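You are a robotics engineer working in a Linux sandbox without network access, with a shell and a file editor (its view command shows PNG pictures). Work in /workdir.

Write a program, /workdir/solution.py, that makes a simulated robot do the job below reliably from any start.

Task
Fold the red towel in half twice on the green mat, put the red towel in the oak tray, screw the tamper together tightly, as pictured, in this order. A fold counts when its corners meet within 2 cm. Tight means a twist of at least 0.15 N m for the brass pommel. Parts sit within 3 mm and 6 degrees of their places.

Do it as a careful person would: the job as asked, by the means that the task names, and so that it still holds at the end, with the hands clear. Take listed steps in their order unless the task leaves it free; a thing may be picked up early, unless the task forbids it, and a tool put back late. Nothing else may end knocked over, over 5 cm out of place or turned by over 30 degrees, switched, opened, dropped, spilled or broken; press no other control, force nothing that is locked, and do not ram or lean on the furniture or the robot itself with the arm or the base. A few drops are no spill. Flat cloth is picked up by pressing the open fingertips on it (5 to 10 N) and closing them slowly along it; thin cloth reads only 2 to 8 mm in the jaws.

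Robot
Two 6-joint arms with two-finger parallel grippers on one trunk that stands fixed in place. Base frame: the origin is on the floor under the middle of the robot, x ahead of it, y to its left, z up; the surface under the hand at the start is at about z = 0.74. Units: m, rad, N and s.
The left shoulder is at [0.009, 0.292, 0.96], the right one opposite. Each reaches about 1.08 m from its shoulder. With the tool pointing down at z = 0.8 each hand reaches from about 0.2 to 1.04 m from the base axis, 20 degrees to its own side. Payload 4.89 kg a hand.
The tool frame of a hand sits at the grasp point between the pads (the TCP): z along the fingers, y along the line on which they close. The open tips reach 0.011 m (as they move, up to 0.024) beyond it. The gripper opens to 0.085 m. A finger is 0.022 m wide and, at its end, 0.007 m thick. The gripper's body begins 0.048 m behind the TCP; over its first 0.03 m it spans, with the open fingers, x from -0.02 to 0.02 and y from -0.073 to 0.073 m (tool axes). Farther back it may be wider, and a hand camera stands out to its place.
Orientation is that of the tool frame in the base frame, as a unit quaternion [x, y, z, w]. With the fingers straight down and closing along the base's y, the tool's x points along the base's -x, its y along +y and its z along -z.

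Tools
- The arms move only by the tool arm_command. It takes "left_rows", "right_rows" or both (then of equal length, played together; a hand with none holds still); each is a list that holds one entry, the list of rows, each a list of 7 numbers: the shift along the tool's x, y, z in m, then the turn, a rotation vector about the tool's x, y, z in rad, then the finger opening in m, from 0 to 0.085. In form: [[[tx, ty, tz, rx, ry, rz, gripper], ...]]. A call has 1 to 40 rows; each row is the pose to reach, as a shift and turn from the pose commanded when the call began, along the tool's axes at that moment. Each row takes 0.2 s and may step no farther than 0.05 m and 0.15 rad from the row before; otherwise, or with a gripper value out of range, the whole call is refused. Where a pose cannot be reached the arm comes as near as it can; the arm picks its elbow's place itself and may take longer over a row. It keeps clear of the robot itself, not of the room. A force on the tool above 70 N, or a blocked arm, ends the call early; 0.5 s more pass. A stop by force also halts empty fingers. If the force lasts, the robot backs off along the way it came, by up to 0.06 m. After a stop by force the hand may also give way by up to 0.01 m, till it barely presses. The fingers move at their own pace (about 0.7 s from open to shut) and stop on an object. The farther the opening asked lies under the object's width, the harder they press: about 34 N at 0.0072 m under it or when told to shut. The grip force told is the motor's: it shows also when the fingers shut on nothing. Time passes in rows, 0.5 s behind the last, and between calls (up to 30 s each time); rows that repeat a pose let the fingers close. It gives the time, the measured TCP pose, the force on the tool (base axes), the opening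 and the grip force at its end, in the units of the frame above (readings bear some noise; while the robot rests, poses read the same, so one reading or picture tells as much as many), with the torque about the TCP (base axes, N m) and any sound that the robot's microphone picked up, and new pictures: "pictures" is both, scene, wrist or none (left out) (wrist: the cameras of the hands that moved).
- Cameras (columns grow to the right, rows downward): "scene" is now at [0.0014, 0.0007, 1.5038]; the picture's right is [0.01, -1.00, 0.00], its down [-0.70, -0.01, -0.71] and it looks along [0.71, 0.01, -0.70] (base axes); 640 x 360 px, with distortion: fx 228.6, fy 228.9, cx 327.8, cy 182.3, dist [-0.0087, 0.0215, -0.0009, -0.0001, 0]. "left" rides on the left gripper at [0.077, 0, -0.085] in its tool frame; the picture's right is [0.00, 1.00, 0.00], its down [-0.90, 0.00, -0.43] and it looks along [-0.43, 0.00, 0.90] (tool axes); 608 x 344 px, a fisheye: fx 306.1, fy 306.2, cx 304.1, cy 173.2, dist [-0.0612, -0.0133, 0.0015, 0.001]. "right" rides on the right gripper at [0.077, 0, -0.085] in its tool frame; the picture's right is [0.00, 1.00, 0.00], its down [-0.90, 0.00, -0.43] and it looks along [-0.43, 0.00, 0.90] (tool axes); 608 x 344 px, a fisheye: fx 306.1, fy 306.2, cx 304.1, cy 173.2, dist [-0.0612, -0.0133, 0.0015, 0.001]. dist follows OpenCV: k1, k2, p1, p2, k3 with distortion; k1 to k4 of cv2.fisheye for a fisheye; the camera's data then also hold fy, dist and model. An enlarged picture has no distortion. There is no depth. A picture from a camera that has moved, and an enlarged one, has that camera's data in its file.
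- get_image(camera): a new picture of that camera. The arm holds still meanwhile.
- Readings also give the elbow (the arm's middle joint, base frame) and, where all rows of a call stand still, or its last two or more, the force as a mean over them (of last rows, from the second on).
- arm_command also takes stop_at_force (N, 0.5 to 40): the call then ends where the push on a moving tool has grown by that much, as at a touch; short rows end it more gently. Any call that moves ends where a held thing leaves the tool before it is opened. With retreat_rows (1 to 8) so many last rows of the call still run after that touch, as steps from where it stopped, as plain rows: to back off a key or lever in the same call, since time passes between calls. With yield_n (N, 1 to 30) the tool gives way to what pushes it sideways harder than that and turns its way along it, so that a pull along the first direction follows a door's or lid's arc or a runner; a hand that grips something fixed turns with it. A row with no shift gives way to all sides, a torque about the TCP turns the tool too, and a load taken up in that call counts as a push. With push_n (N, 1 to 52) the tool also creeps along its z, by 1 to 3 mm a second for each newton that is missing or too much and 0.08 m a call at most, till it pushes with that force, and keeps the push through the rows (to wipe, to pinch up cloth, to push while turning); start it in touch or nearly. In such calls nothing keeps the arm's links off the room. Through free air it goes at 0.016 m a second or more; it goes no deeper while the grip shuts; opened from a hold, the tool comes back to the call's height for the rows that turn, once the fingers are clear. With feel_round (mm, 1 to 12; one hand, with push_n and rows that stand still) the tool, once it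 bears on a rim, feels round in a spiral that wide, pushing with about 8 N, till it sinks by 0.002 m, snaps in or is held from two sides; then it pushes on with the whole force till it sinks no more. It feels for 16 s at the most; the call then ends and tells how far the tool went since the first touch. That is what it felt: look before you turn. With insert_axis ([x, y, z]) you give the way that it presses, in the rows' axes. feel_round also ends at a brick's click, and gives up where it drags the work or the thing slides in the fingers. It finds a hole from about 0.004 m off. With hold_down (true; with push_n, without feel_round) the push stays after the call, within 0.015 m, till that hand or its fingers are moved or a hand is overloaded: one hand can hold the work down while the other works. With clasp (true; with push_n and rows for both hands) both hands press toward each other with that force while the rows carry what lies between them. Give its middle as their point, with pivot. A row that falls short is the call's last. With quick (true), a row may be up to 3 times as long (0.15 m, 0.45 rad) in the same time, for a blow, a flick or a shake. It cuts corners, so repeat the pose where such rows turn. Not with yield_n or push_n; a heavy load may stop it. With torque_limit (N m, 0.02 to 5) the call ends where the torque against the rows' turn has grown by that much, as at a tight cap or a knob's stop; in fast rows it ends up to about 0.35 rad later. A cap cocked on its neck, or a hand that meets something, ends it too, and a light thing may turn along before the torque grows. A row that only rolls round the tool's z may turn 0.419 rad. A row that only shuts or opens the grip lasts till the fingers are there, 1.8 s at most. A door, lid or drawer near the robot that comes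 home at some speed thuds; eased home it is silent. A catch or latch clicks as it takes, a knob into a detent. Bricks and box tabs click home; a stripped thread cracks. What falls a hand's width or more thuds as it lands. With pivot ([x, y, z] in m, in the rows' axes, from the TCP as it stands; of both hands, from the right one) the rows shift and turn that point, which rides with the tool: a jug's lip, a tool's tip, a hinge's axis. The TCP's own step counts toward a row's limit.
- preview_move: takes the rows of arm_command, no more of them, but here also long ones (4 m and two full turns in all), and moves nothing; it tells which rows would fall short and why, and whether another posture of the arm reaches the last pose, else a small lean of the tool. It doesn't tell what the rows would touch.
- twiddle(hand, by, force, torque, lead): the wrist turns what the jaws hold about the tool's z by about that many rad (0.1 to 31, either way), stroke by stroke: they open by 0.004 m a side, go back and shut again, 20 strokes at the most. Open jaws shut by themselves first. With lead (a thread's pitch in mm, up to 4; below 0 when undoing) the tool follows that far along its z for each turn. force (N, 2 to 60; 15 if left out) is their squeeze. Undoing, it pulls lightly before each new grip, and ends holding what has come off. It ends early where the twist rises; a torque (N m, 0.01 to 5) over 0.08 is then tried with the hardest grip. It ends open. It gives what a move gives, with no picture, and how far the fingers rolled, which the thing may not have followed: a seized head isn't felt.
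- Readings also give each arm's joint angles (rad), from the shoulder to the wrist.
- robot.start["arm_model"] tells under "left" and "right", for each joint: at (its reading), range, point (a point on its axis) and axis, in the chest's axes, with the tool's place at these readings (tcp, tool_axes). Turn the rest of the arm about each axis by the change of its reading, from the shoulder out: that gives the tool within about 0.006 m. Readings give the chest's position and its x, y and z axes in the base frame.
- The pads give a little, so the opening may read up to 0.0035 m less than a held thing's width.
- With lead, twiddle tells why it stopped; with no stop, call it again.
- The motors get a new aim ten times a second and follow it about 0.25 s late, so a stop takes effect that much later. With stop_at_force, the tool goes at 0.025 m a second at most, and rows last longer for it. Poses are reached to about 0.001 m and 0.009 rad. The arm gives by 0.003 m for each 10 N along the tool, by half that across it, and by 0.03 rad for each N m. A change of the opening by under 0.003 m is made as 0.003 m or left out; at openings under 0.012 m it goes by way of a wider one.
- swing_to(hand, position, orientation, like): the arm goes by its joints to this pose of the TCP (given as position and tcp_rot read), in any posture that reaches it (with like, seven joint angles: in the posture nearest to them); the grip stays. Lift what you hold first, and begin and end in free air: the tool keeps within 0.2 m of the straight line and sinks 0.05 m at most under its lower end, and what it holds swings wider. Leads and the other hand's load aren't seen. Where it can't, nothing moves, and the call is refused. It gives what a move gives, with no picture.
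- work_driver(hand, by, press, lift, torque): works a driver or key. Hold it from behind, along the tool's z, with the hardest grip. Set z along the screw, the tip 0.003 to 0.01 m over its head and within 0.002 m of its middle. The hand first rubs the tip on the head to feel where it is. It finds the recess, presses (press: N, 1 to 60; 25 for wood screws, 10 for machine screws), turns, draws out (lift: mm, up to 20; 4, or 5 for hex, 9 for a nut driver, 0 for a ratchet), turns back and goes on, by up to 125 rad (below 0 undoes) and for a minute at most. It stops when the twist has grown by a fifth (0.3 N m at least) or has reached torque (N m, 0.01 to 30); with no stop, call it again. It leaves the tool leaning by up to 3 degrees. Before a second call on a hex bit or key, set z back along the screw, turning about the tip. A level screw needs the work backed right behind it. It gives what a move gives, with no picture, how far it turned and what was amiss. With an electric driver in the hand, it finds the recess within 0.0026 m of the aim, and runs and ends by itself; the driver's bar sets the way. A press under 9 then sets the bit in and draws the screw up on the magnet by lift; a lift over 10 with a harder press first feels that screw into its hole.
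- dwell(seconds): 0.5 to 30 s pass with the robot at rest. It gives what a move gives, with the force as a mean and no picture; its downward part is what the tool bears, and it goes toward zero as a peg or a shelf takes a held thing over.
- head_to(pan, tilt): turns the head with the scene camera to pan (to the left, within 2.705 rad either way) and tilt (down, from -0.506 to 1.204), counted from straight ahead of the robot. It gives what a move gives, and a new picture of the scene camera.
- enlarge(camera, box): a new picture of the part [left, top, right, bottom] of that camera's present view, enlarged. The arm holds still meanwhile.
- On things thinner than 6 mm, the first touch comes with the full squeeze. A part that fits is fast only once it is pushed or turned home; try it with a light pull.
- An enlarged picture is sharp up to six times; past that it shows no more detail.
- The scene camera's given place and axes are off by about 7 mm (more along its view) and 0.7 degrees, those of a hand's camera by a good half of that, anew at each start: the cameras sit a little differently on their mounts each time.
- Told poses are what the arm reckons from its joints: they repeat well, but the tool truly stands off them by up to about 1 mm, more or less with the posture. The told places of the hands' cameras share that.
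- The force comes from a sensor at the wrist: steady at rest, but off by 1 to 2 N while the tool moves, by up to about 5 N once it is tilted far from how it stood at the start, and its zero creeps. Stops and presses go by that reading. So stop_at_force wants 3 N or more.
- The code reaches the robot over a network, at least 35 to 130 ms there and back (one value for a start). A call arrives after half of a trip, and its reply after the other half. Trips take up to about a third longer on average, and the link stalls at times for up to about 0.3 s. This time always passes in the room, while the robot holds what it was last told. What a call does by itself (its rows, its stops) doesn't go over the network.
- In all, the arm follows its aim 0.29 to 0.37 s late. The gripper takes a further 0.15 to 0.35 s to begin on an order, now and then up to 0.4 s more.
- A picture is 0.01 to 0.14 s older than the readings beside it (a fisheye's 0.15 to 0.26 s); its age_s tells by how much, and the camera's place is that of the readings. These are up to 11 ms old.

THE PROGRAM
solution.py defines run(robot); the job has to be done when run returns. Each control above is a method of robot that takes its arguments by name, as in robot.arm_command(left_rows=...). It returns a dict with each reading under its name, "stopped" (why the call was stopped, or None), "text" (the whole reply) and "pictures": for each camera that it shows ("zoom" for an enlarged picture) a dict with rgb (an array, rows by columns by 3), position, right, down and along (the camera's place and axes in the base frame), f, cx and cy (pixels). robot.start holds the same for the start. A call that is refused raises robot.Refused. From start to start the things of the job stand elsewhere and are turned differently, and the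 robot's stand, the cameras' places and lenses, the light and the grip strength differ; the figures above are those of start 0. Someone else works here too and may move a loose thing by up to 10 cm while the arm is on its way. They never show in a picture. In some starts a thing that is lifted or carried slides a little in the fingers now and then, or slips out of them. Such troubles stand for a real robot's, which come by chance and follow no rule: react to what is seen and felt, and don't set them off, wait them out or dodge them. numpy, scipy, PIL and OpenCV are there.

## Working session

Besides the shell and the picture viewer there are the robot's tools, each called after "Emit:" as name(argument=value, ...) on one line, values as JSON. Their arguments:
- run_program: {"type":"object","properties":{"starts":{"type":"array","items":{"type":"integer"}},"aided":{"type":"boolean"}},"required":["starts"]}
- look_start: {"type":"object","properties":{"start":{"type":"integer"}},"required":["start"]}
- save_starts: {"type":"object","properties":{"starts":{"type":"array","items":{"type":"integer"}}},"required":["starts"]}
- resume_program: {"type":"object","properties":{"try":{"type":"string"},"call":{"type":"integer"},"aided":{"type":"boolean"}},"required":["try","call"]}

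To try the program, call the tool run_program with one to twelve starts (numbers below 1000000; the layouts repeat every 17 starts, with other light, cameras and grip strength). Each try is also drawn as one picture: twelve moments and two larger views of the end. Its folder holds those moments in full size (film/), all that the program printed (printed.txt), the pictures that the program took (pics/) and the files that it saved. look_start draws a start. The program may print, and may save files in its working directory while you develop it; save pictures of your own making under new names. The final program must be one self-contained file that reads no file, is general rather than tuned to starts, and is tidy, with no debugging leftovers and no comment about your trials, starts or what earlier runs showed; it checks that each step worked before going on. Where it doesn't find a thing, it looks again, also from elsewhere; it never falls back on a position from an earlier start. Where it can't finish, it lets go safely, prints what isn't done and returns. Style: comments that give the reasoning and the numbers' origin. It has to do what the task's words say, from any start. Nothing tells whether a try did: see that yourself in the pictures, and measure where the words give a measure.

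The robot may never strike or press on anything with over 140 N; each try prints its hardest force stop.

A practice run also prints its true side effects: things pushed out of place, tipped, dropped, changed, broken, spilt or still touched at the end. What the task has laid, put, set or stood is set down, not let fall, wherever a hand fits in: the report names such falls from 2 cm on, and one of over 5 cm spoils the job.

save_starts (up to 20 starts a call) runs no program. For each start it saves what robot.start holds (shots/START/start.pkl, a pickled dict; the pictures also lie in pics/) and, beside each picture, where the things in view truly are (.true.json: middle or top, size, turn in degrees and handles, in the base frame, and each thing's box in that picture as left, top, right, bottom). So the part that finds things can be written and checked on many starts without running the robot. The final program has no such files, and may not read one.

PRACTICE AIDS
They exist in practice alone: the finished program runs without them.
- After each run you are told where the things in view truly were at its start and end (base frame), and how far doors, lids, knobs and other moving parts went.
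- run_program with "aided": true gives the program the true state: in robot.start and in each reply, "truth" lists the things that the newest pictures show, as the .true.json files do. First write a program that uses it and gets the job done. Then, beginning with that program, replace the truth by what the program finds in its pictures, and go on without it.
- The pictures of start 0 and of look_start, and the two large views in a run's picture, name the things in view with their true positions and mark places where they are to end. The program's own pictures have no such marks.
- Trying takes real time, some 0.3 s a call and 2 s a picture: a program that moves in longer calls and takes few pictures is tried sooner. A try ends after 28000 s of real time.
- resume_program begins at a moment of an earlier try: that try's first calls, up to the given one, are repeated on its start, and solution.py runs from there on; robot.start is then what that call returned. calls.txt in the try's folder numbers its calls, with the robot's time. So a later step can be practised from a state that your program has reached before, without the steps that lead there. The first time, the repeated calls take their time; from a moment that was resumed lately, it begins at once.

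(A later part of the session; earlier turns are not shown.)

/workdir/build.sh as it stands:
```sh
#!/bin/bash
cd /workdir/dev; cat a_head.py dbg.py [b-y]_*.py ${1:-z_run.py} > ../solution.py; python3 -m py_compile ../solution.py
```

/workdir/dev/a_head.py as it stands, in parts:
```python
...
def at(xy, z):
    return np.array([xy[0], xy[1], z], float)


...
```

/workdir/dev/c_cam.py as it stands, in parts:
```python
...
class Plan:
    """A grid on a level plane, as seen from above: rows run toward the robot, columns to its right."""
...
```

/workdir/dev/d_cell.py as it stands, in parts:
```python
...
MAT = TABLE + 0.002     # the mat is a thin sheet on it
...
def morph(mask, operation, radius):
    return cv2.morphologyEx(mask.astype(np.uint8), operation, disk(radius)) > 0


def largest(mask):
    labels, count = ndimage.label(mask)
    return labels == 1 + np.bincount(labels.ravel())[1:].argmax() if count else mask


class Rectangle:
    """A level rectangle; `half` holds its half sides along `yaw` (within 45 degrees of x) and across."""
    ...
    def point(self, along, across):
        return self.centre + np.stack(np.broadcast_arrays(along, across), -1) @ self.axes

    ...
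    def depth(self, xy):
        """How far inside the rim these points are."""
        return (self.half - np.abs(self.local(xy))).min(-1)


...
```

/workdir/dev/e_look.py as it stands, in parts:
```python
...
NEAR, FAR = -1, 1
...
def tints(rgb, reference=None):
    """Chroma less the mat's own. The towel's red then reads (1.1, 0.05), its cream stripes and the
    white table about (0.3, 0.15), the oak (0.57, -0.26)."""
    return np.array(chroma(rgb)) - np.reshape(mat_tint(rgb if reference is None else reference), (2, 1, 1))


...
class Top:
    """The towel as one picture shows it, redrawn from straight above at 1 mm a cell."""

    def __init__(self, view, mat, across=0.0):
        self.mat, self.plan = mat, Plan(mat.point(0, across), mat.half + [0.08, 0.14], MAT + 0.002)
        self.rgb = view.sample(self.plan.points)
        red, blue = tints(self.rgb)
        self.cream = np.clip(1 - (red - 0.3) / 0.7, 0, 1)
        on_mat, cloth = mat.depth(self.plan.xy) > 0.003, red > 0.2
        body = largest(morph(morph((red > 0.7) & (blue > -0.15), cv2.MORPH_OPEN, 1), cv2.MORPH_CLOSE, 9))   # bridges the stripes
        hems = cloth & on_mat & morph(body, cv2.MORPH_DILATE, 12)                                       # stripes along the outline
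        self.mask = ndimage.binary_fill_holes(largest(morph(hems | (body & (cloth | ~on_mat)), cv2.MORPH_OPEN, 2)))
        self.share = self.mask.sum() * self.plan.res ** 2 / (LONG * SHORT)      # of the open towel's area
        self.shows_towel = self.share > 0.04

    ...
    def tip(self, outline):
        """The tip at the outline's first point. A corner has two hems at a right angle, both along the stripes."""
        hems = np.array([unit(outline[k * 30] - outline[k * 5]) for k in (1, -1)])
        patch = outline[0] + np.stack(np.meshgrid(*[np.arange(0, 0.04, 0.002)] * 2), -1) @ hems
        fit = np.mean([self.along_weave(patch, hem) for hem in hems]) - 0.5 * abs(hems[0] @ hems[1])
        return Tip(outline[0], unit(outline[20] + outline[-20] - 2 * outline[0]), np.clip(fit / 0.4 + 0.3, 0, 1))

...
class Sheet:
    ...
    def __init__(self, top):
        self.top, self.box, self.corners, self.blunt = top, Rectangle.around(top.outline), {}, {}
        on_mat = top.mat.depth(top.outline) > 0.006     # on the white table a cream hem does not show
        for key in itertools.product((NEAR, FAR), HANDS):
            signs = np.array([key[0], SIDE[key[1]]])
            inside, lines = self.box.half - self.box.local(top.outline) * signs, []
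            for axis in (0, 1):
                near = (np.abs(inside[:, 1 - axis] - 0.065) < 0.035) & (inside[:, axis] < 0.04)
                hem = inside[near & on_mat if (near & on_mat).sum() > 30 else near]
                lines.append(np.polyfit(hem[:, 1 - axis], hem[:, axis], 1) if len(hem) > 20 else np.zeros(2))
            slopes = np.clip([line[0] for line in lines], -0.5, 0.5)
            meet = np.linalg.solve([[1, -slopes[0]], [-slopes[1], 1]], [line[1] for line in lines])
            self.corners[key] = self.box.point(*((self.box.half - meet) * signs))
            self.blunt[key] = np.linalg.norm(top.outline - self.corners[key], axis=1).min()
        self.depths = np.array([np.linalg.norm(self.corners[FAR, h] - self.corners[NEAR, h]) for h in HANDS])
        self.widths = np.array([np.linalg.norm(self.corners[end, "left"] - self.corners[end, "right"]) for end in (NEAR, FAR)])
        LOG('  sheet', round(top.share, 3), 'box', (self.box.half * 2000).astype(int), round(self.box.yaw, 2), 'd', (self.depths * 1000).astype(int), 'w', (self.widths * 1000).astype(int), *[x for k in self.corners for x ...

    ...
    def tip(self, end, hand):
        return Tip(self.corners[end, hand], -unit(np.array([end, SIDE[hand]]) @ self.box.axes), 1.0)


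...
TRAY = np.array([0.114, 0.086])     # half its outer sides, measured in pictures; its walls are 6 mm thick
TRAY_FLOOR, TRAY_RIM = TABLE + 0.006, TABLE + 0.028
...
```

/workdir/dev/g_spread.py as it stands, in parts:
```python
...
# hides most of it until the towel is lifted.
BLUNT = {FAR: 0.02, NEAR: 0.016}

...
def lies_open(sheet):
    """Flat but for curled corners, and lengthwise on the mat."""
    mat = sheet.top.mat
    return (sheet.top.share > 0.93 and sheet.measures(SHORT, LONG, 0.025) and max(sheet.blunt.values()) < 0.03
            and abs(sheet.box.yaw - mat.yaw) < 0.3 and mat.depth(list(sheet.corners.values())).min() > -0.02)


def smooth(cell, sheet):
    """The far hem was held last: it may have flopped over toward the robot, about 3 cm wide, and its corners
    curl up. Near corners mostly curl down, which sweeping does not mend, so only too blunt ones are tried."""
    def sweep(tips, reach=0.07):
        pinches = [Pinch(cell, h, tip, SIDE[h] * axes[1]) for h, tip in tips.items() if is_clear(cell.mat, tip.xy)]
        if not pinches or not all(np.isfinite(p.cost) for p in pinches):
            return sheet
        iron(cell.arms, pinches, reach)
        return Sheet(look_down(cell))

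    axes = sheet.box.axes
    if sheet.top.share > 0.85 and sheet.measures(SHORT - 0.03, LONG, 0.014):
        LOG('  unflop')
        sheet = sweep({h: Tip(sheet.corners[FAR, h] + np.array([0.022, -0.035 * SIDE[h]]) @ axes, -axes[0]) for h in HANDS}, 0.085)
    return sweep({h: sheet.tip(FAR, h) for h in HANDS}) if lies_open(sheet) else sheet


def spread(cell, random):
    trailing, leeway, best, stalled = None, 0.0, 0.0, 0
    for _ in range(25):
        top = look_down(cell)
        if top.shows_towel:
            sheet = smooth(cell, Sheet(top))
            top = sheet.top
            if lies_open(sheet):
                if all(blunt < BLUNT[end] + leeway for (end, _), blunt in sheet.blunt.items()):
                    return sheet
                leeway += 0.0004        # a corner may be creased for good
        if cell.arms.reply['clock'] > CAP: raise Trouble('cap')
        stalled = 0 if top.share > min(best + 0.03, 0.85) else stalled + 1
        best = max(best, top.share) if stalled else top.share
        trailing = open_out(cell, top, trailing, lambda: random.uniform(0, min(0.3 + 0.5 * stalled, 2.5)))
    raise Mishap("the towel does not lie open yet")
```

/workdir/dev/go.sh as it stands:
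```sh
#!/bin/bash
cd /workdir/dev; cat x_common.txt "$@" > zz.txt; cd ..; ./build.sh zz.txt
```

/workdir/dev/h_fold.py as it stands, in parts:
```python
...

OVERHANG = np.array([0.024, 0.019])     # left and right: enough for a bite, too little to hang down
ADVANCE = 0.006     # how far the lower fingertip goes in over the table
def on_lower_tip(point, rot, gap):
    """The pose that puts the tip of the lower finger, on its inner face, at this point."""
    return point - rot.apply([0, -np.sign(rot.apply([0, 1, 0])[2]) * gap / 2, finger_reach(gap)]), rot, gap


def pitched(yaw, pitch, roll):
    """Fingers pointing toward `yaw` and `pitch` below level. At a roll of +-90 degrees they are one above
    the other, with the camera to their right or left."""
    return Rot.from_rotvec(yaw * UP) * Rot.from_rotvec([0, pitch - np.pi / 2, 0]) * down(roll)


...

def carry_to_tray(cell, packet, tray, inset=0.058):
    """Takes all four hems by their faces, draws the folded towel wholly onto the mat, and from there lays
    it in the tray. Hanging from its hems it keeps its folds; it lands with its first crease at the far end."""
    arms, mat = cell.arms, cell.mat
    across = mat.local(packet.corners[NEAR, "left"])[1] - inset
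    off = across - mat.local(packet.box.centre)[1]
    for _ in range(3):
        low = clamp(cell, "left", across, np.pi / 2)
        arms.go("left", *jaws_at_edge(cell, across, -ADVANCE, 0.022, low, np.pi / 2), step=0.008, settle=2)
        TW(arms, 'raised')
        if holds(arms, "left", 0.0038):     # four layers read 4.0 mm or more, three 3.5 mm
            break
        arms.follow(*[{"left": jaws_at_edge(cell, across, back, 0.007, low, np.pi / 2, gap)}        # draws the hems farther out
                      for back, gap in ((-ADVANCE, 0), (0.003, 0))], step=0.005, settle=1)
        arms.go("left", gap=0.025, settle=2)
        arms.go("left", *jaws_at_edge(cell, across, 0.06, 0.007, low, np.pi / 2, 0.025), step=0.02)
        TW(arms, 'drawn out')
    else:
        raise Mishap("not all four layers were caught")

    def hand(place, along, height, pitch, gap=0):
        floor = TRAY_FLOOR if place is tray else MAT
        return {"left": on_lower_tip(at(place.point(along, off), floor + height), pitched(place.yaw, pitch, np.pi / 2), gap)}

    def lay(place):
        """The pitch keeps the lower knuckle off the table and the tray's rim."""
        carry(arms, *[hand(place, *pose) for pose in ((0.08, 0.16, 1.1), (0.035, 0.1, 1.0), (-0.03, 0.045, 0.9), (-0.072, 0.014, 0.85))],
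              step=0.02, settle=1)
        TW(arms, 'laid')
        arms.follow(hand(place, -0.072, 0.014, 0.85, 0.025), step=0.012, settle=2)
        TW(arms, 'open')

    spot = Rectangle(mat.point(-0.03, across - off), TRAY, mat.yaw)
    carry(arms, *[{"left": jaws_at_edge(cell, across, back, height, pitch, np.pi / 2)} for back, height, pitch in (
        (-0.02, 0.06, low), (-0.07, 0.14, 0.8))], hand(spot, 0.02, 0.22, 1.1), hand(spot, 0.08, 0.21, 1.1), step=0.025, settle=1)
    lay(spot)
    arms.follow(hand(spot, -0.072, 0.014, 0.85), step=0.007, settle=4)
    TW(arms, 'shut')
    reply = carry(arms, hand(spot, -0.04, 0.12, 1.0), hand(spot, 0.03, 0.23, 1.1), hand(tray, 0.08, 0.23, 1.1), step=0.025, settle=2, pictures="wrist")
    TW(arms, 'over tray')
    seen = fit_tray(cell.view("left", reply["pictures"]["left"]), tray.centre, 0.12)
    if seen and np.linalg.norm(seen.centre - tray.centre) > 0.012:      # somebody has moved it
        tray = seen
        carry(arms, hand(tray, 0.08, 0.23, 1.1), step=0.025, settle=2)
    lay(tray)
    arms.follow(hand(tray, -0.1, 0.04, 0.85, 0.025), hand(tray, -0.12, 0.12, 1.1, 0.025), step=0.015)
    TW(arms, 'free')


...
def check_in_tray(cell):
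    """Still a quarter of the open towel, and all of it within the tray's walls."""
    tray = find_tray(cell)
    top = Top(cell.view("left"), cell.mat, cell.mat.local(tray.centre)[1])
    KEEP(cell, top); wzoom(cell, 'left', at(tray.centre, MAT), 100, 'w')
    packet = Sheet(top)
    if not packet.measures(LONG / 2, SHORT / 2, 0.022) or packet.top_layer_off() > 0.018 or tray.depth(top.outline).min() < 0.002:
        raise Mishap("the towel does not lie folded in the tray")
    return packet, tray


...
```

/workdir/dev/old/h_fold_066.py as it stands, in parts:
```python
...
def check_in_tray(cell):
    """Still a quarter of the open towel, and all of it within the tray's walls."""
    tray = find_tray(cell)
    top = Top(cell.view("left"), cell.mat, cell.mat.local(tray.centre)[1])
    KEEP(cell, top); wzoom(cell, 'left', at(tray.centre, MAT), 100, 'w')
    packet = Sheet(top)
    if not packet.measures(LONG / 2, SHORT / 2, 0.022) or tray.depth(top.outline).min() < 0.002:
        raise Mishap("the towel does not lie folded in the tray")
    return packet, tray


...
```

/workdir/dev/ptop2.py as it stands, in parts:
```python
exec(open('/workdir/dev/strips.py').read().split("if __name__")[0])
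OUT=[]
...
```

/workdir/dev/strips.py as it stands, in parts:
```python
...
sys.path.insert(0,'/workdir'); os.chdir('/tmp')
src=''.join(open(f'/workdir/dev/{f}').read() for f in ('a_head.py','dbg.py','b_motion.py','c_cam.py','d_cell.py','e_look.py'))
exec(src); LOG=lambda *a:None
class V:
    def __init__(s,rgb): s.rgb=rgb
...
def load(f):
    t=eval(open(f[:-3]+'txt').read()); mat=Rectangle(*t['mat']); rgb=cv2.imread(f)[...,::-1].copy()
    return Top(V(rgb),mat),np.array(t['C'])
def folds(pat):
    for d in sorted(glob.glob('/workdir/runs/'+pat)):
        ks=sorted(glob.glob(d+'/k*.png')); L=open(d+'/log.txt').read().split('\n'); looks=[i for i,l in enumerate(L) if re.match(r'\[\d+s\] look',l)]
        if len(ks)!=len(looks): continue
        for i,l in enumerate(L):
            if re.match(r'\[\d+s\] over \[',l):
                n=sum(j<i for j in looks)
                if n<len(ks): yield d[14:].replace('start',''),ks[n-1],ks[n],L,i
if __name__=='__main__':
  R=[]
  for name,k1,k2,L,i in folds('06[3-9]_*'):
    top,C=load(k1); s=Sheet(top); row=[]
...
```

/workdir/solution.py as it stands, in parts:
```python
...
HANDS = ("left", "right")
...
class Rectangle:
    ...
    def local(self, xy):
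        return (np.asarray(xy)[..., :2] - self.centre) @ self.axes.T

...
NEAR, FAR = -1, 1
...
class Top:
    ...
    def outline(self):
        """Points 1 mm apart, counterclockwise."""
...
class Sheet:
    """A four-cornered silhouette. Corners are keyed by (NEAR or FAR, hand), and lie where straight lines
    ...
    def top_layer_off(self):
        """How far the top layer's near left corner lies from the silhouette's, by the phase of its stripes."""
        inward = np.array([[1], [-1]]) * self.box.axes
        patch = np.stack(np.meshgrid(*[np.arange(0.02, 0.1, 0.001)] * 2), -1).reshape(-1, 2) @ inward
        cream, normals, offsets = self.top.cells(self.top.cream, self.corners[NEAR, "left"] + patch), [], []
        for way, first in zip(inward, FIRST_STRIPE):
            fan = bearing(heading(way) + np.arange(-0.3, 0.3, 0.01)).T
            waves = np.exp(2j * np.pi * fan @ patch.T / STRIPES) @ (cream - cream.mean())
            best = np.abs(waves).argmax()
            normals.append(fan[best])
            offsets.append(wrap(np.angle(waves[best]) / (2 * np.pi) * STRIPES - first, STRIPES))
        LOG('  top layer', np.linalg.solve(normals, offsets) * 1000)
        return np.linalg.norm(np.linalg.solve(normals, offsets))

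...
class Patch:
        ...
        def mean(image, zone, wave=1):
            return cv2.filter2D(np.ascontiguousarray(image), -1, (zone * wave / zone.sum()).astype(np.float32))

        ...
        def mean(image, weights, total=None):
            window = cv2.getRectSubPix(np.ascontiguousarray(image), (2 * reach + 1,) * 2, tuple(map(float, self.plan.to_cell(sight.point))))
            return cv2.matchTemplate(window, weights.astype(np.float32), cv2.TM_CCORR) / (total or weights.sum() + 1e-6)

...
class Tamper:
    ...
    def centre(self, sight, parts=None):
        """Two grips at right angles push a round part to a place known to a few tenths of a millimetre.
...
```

```bash
cd /workdir; for r in 063_start0 064_start0 065_start12 066_start120 067_start132 069_start138; do grep -h -E "end \+=|back - ADVANCE|bite'" runs/$r/solution.py | cut -c1-150 | grep -o -E "end \+= \S+|back - ADVANCE[^,]*|'bite':[0-9.]*" | tr '\n' ' '; echo $r; done; cat > dev/ptop3.py <<'E'
exec(open('/workdir/dev/strips.py').read().split("if __name__")[0])
OUT=[]
def LOG(*a):
    if 'top layer' in a[0]: OUT.append(a[1])
R=[];G=[]
for name,k1,k2,L,i in folds('06[3-9]_*'):
    t1,C1=load(k1); s1=Sheet(t1); s1.top_layer_off(); a=OUT[-1]
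    C=np.array(eval(open(k2[:-3]+'txt').read())['C'])
    left=np.argsort(-C1[:,1])[:2]; right=np.argsort(-C1[:,1])[2:]
    off=(C[right].mean(0)-C[left].mean(0))[:2]*1000
    tips=[(t1.outline[np.linalg.norm(t1.outline-s1.corners[NEAR,h],axis=1).argmin()]-s1.corners[NEAR,h])*1000 for h in HANDS]
    loc=[t1.mat.local(s1.corners[NEAR,h])*1000 for h in HANDS]
    R.append([*off,*a,*tips[0],*tips[1],s1.widths[0]*1000,s1.widths[1]*1000,loc[0][0]-loc[1][0],loc[0][0]+loc[1][0],(s1.depths[0]-s1.depths[1])*1000,s1.box.yaw*1000,t1.mat.centre[0]*1000]); G.append(name[:3].replace('067','066'))
R=np.array(R); G=np.array(G); ok=np.abs(R[:,:2]).max(1)<25; R=R[ok]; G=G[ok]
for g in set(G): print(g,R[G==g,:2].mean(0).round(1),(G==g).sum()); R[G==g,:2]-=R[G==g,:2].mean(0)
names='stripx stripy tLx tLy tRx tRy wN wF dx sumx ddepth yaw mx'.split()
for ax in (0,1):
    print('axis',ax,R[:,ax].std().round(1))
    for k,n in enumerate(names):
        p=np.polyfit(R[:,k+2],R[:,ax],1); print('  ',n,'slope %.2f r %.2f'%(p[0],np.corrcoef(R[:,k+2],R[:,ax])[0,1]),'mean %.1f sd %.1f'%(R[:,k+2].mean(),R[:,k+2].std()))
E
python3 dev/ptop3.py
```

```text
end += 0.005 back - ADVANCE - 0.004 * k 063_start0
end += 0.005 back - ADVANCE - 0.004 * k 064_start0
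end += 0.005 back - ADVANCE - 0.004 * k 065_start12
'bite':0.036 end += 0.005 back - ADVANCE - 0.004 * k 066_start120
'bite':0.036 end += 0.005 back - ADVANCE - 0.002 * k 067_start132
'bite':0.036 end += 0.001 back - ADVANCE + 0.003 * k 069_start138
064 [1.8 0.7] 6
063 [ 1.9 -4.5] 4
065 [ 3.2 -4.3] 7
069 [-1.1 -0.3] 10
066 [1.4 2.6] 15
axis 0 4.5
   stripx slope 0.24 r 0.20 mean -0.3 sd 3.7
   stripy slope 0.03 r 0.04 mean -4.6 sd 4.9
   tLx slope -0.18 r -0.11 mean 5.7 sd 2.7
   tLy slope 0.08 r 0.07 mean -9.0 sd 3.9
   tRx slope 0.33 r 0.18 mean 4.6 sd 2.5
   tRy slope 0.00 r 0.00 mean 7.6 sd 4.5
   wN slope -0.45 r -0.33 mean 252.7 sd 3.3
   wF slope -0.40 r -0.20 mean 251.6 sd 2.3
   dx slope -0.15 r -0.10 mean -5.4 sd 3.2
   sumx slope 0.01 r 0.01 mean -386.3 sd 4.8
   ddepth slope 0.26 r 0.25 mean -1.3 sd 4.3
   yaw slope -0.05 r -0.15 mean 23.9 sd 14.0
   mx slope -0.01 r -0.08 mean 783.2 sd 42.0
axis 1 6.2
   stripx slope 0.43 r 0.26 mean -0.3 sd 3.7
   stripy slope -0.57 r -0.45 mean -4.6 sd 4.9
   tLx slope -0.30 r -0.13 mean 5.7 sd 2.7
   tLy slope -0.22 r -0.13 mean -9.0 sd 3.9
   tRx slope -1.07 r -0.44 mean 4.6 sd 2.5
   tRy slope -0.01 r -0.00 mean 7.6 sd 4.5
   wN slope 0.24 r 0.13 mean 252.7 sd 3.3
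   wF slope 0.08 r 0.03 mean 251.6 sd 2.3
   dx slope -0.32 r -0.16 mean -5.4 sd 3.2
   sumx slope 0.12 r 0.10 mean -386.3 sd 4.8
   ddepth slope 0.74 r 0.51 mean -1.3 sd 4.3
   yaw slope -0.20 r -0.44 mean 23.9 sd 14.0
   mx slope -0.02 r -0.17 mean 783.2 sd 42.0
```

```bash
cd /workdir; cat > dev/ptray.py <<'E'
exec(open('/workdir/dev/strips.py').read().split("if __name__")[0])
ims=[]
for f in sorted(glob.glob('/workdir/runs/06[679]_*/k*.png')):
    d=eval(open(f[:-3]+'txt').read())
    if d['C'] is None: continue
    C=np.array(d['C'])
    if np.ptp(C[:,:2],axis=0).max()>0.08 or C[:,1].mean()-d['mat'][0][1]<0.25: continue
    if ims and ims[-1][0]==f[:-8]: continue
    rgb=cv2.imread(f)[...,::-1].copy(); red,blue=tints(rgb)
    ims.append((f[:-8],rgb,red,blue))
out=[]
for n,rgb,red,blue in ims[::2][:12]:
    s=np.s_[110:360,255:455]
    out.append(np.vstack([rgb[s][...,::-1],cv2.applyColorMap(np.uint8(np.clip((blue[s]+0.35)/0.6,0,1)*255),cv2.COLORMAP_JET)]))
cv2.imwrite('/workdir/m.png',np.vstack([np.hstack(out[:6]),np.hstack(out[6:12])]))
E
python3 dev/ptray.py
```

```text
(no output)
```

View /workdir/m.png

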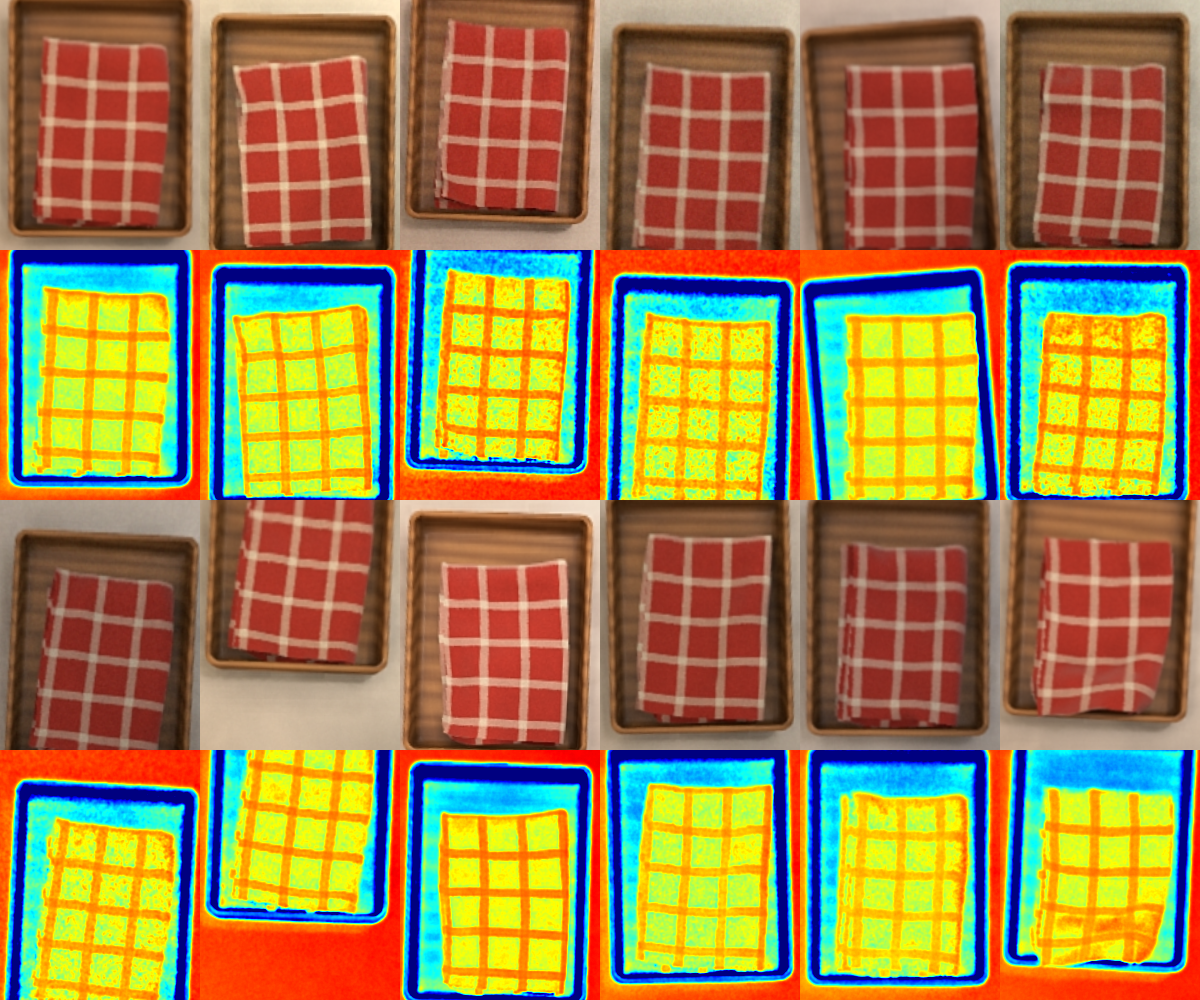

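```bash
cd /workdir/dev; cp e_look.py old/e_look_069.py; python3 - <<'E'
def sub(f,*pairs):
    s=open(f).read()
    for a,b in pairs:
        assert s.count(a)==1,(f,a,s.count(a)); s=s.replace(a,b)
    open(f,'w').write(s)
sub('e_look.py',
('''    def __init__(self, view, mat, across=0.0):
        self.mat, self.plan = mat, Plan(mat.point(0, across), mat.half + [0.08, 0.14], MAT + 0.002)
''','''    def __init__(self, view, mat, across=0.0, tray=None):
        self.mat, self.plan = mat, Plan(mat.point(0, across), mat.half + [0.08, 0.14], TRAY_FLOOR + 0.008 if tray else MAT + 0.002)
'''),
('''        on_mat, cloth = mat.depth(self.plan.xy) > 0.003, red > 0.2
''','''        contrast = (tray or mat).depth(self.plan.xy) > 0.003        # on the white table a cream hem does not show
        cloth = blue > -0.05 if tray else red > 0.2
'''),
('''        hems = cloth & on_mat & morph(body, cv2.MORPH_DILATE, 12)                                       # stripes along the outline
        self.mask = ndimage.binary_fill_holes(largest(morph(hems | (body & (cloth | ~on_mat)), cv2.MORPH_OPEN, 2)))
''','''        hems = cloth & contrast & morph(body, cv2.MORPH_DILATE, 12)
        self.mask = ndimage.binary_fill_holes(largest(morph(hems | (body & (cloth | ~contrast)), cv2.MORPH_OPEN, 2)))
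'''),
("        on_mat = top.mat.depth(top.outline) > 0.006     # on the white table a cream hem does not show\n","        on_mat = top.mat.depth(top.outline) > 0.006\n"))
sub('g_spread.py',
("BLUNT = {FAR: 0.02, NEAR: 0.016}","BLUNT = {FAR: 0.011, NEAR: 0.009}"),
('''    return sweep({h: sheet.tip(FAR, h) for h in HANDS}) if lies_open(sheet) else sheet''','''    for end, allowed in ((FAR, 0), (NEAR, BLUNT[NEAR])):
        if lies_open(sheet):
            sheet = sweep({h: sheet.tip(end, h) for h in HANDS if sheet.blunt[end, h] >= allowed})
    return sheet'''),
("leeway += 0.0004 ","leeway += 0.0007 "))
sub('h_fold.py',
("np.array([0.024, 0.019])","np.array([0.026, 0.021])"),
("    end += 0.001\n","    end -= 0.001\n"),
("back - ADVANCE + 0.003 * k","back - ADVANCE + 0.002 * k"),
("inset=0.058","inset=0.044"),
("    for _ in range(3):\n        low = clamp","    for drawn in (0, 0.009, 0.018):\n        low = clamp"),
('''0.0038):     # four layers read 4.0 mm or more, three 3.5 mm''','''0.0037):     # four layers read 3.8 mm or more, three 3.5 mm'''),
('''    def hand(place, along, height, pitch, gap=0):
        floor = TRAY_FLOOR if place is tray else MAT
        return {"left": on_lower_tip(at(place.point(along, off), floor + height), pitched(place.yaw, pitch, np.pi / 2), gap)}
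''','''    def hand(place, along, height, pitch, gap=0):
        """Held left of its middle, the towel hangs a little to the left, so the hand starts farther right."""
        floor, aside = TRAY_FLOOR if place is tray else MAT, np.interp(along, [-0.064, 0.04], [0, -0.012])
        return {"left": on_lower_tip(at(place.point(along + drawn * (along < 0), off + aside), floor + height), pitched(place.yaw, pitch, np.pi / 2), gap)}
'''),
("((0.08, 0.16, 1.1), (0.035, 0.1, 1.0), (-0.03, 0.045, 0.9), (-0.072, 0.014, 0.85))","((0.08, 0.16, 1.1), (0.04, 0.1, 1.0), (-0.022, 0.045, 0.9), (-0.064, 0.014, 0.85))"),
("hand(place, -0.072, 0.014, 0.85, 0.025)","hand(place, -0.064, 0.014, 0.85, 0.025)"),
("hand(spot, -0.072, 0.014, 0.85)","hand(spot, -0.064, 0.014, 0.85)"),
("hand(tray, -0.1, 0.04, 0.85, 0.025), hand(tray, -0.12, 0.12, 1.1, 0.025)","hand(tray, -0.092, 0.04, 0.85, 0.025), hand(tray, -0.112, 0.12, 1.1, 0.025)"),
("cell.mat.local(tray.centre)[1])","cell.mat.local(tray.centre)[1], tray)"),
("SHORT / 2, 0.022)","SHORT / 2, 0.018)"),
)
E
cat > ptray.py <<'E'
exec(open('/workdir/dev/strips.py').read().split("if __name__")[0])
OUT=[]
def LOG(*a):
    if 'top layer' in a[0]: OUT.append(a[1])
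ims=[]
for d in sorted(glob.glob('/workdir/runs/'+sys.argv[1])):
  L=open(d+'/log.txt').read().split('\n'); looks=[i for i,l in enumerate(L) if re.match(r'\[\d+s\] look',l)]; ks=sorted(glob.glob(d+'/k*.png'))
  for i,f in zip(looks,ks):
    m=re.match(r'\s+tray \S+ (\[.*?\]) (\S+)',L[i-1])
    if not m: continue
    t=eval(open(f[:-3]+'txt').read()); mat=Rectangle(*t['mat']); C=np.array(t['C']); tray=Rectangle(eval(m[1]),TRAY,np.radians(float(m[2])))
    top=Top(V(cv2.imread(f)[...,::-1].copy()),mat,mat.local(tray.centre)[1],tray)
    if not top.shows_towel or top.rgb.shape[:2]!=top.plan.xy.shape[:2]: continue
    s=Sheet(top); s.top_layer_off()
    h=max(np.linalg.norm(p[:2]-q[:2]) for p in C for q in C)*1000
    print(f[14:-4],'max %2d'%h,OUT[-1].round().astype(int),(s.depths*1000).astype(int),(s.widths*1000).astype(int),'b',int(s.blunt[NEAR,'left']*1000),'room %.0f'%(tray.depth(top.outline).min()*1000))
E
python3 ptray.py '06[679]_*'; ./go.sh exp17.txt
```

```text
066_start120/k016 max  7 [ -2 -16] [182 181] [131 129] b 0 room 10
066_start120/k019 max  8 [ -3 -11] [182 179] [129 130] b 3 room 10
066_start121/k026 max 10 [4 3] [183 182] [128 130] b 4 room 10
066_start121/k029 max 10 [0 4] [180 185] [127 131] b 2 room 11
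066_start122/k014 max 10 [-3  2] [182 185] [128 146] b 1 room 11
066_start122/k017 max 10 [-7  2] [179 192] [128 142] b 0 room 10
066_start123/k018 max 31 [-14   5] [186 175] [134 133] b 6 room 11
066_start123/k022 max 32 [-15   7] [185 175] [134 132] b 4 room 11
066_start124/k037 max 14 [ 2 -3] [180 178] [125 126] b 1 room 12
066_start124/k040 max  9 [ 3 -2] [181 180] [124 127] b 1 room 12
066_start125/k019 max 11 [ 4 -1] [182 176] [132 128] b 5 room 11
066_start125/k022 max 10 [ 2 -1] [181 178] [133 128] b 3 room 9
066_start127/k014 max  7 [-2 -3] [183 179] [127 130] b 0 room 11
066_start127/k017 max  6 [ 0 -3] [184 180] [129 130] b 1 room 10
066_start131/k020 max  7 [ -4 -16] [178 183] [129 124] b 6 room 8
066_start131/k023 max  7 [ -4 -18] [178 183] [131 127] b 2 room 10
067_start132/k014 max 10 [ 2 -9] [189 184] [126 128] b 0 room 5
067_start132/k017 max 10 [  4 -10] [192 181] [130 128] b 0 room 4
067_start133/k014 max 19 [ 11 -11] [193 179] [135 122] b 7 room 11
067_start133/k017 max 17 [ 12 -12] [195 179] [136 122] b 17 room 11
067_start136/k018 max 17 [8 2] [182 177] [128 121] b 6 room 10
067_start136/k021 max 15 [7 2] [183 178] [129 124] b 3 room 11
067_start141/k014 max 21 [ 5 -1] [192 178] [134 127] b 2 room 10
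067_start141/k017 max 21 [ 6 -1] [194 176] [135 128] b 6 room 7
067_start143/k016 max 18 [ 8 -8] [191 179] [125 124] b 8 room 10
067_start143/k019 max 21 [ 8 -8] [193 180] [126 124] b 2 room 10
067_start145/k039 max 14 [ 8 -2] [189 176] [134 129] b 11 room 12
067_start145/k042 max 11 [ 5 -3] [189 183] [133 128] b 2 room 11
067_start147/k032 max  9 [ 0 20] [176 182] [139 124] b 4 room 11
067_start147/k035 max  9 [-4 -9] [179 181] [129 125] b 4 room 9
069_start138/k034 max 33 [ 2 -4] [172 163] [122 129] b 2 room 3
069_start138/k037 max 28 [-5  7] [176 152] [122 137] b 6 room -6
069_start148/k018 max 59 [6 8] [179 177] [119 134] b 6 room 9
069_start148/k021 max 69 [3 1] [179 177] [131 132] b 7 room 10
069_start150/k018 max 65 [ 0 15] [174 179] [109 132] b 2 room 8
069_start151/k016 max 25 [2 0] [184 180] [131 127] b 1 room 11
069_start151/k019 max 24 [2 1] [185 182] [132 128] b 2 room 10
069_start153/k020 max 10 [4 3] [181 189] [128 124] b 1 room 12
069_start153/k023 max 10 [2 3] [181 190] [128 124] b 0 room 11
069_start154/k016 max 14 [  3 -16] [183 176] [129 128] b 5 room 10
069_start154/k019 max 12 [  2 -15] [181 178] [128 128] b 0 room 11
069_start158/k014 max  7 [ 2 -1] [186 193] [131 130] b 2 room 10
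069_start158/k017 max  8 [ 1 -1] [187 194] [131 130] b 1 room 9
069_start159/k026 max 23 [ 7 17] [182 161] [139 131] b 21 room 3
069_start159/k029 max 18 [-4 20] [178 169] [138 131] b 14 room 4
```

```bash
cd /workdir/dev; python3 - <<'E'
s=open('h_fold.py').read()
a="SHORT / 2, 0.018) or packet.top_layer_off() > 0.018 or tray"; assert a in s
open('h_fold.py','w').write(s.replace(a,"SHORT / 2, 0.022) or tray"))
E
./go.sh exp17.txt
```

```text
(no output)
```

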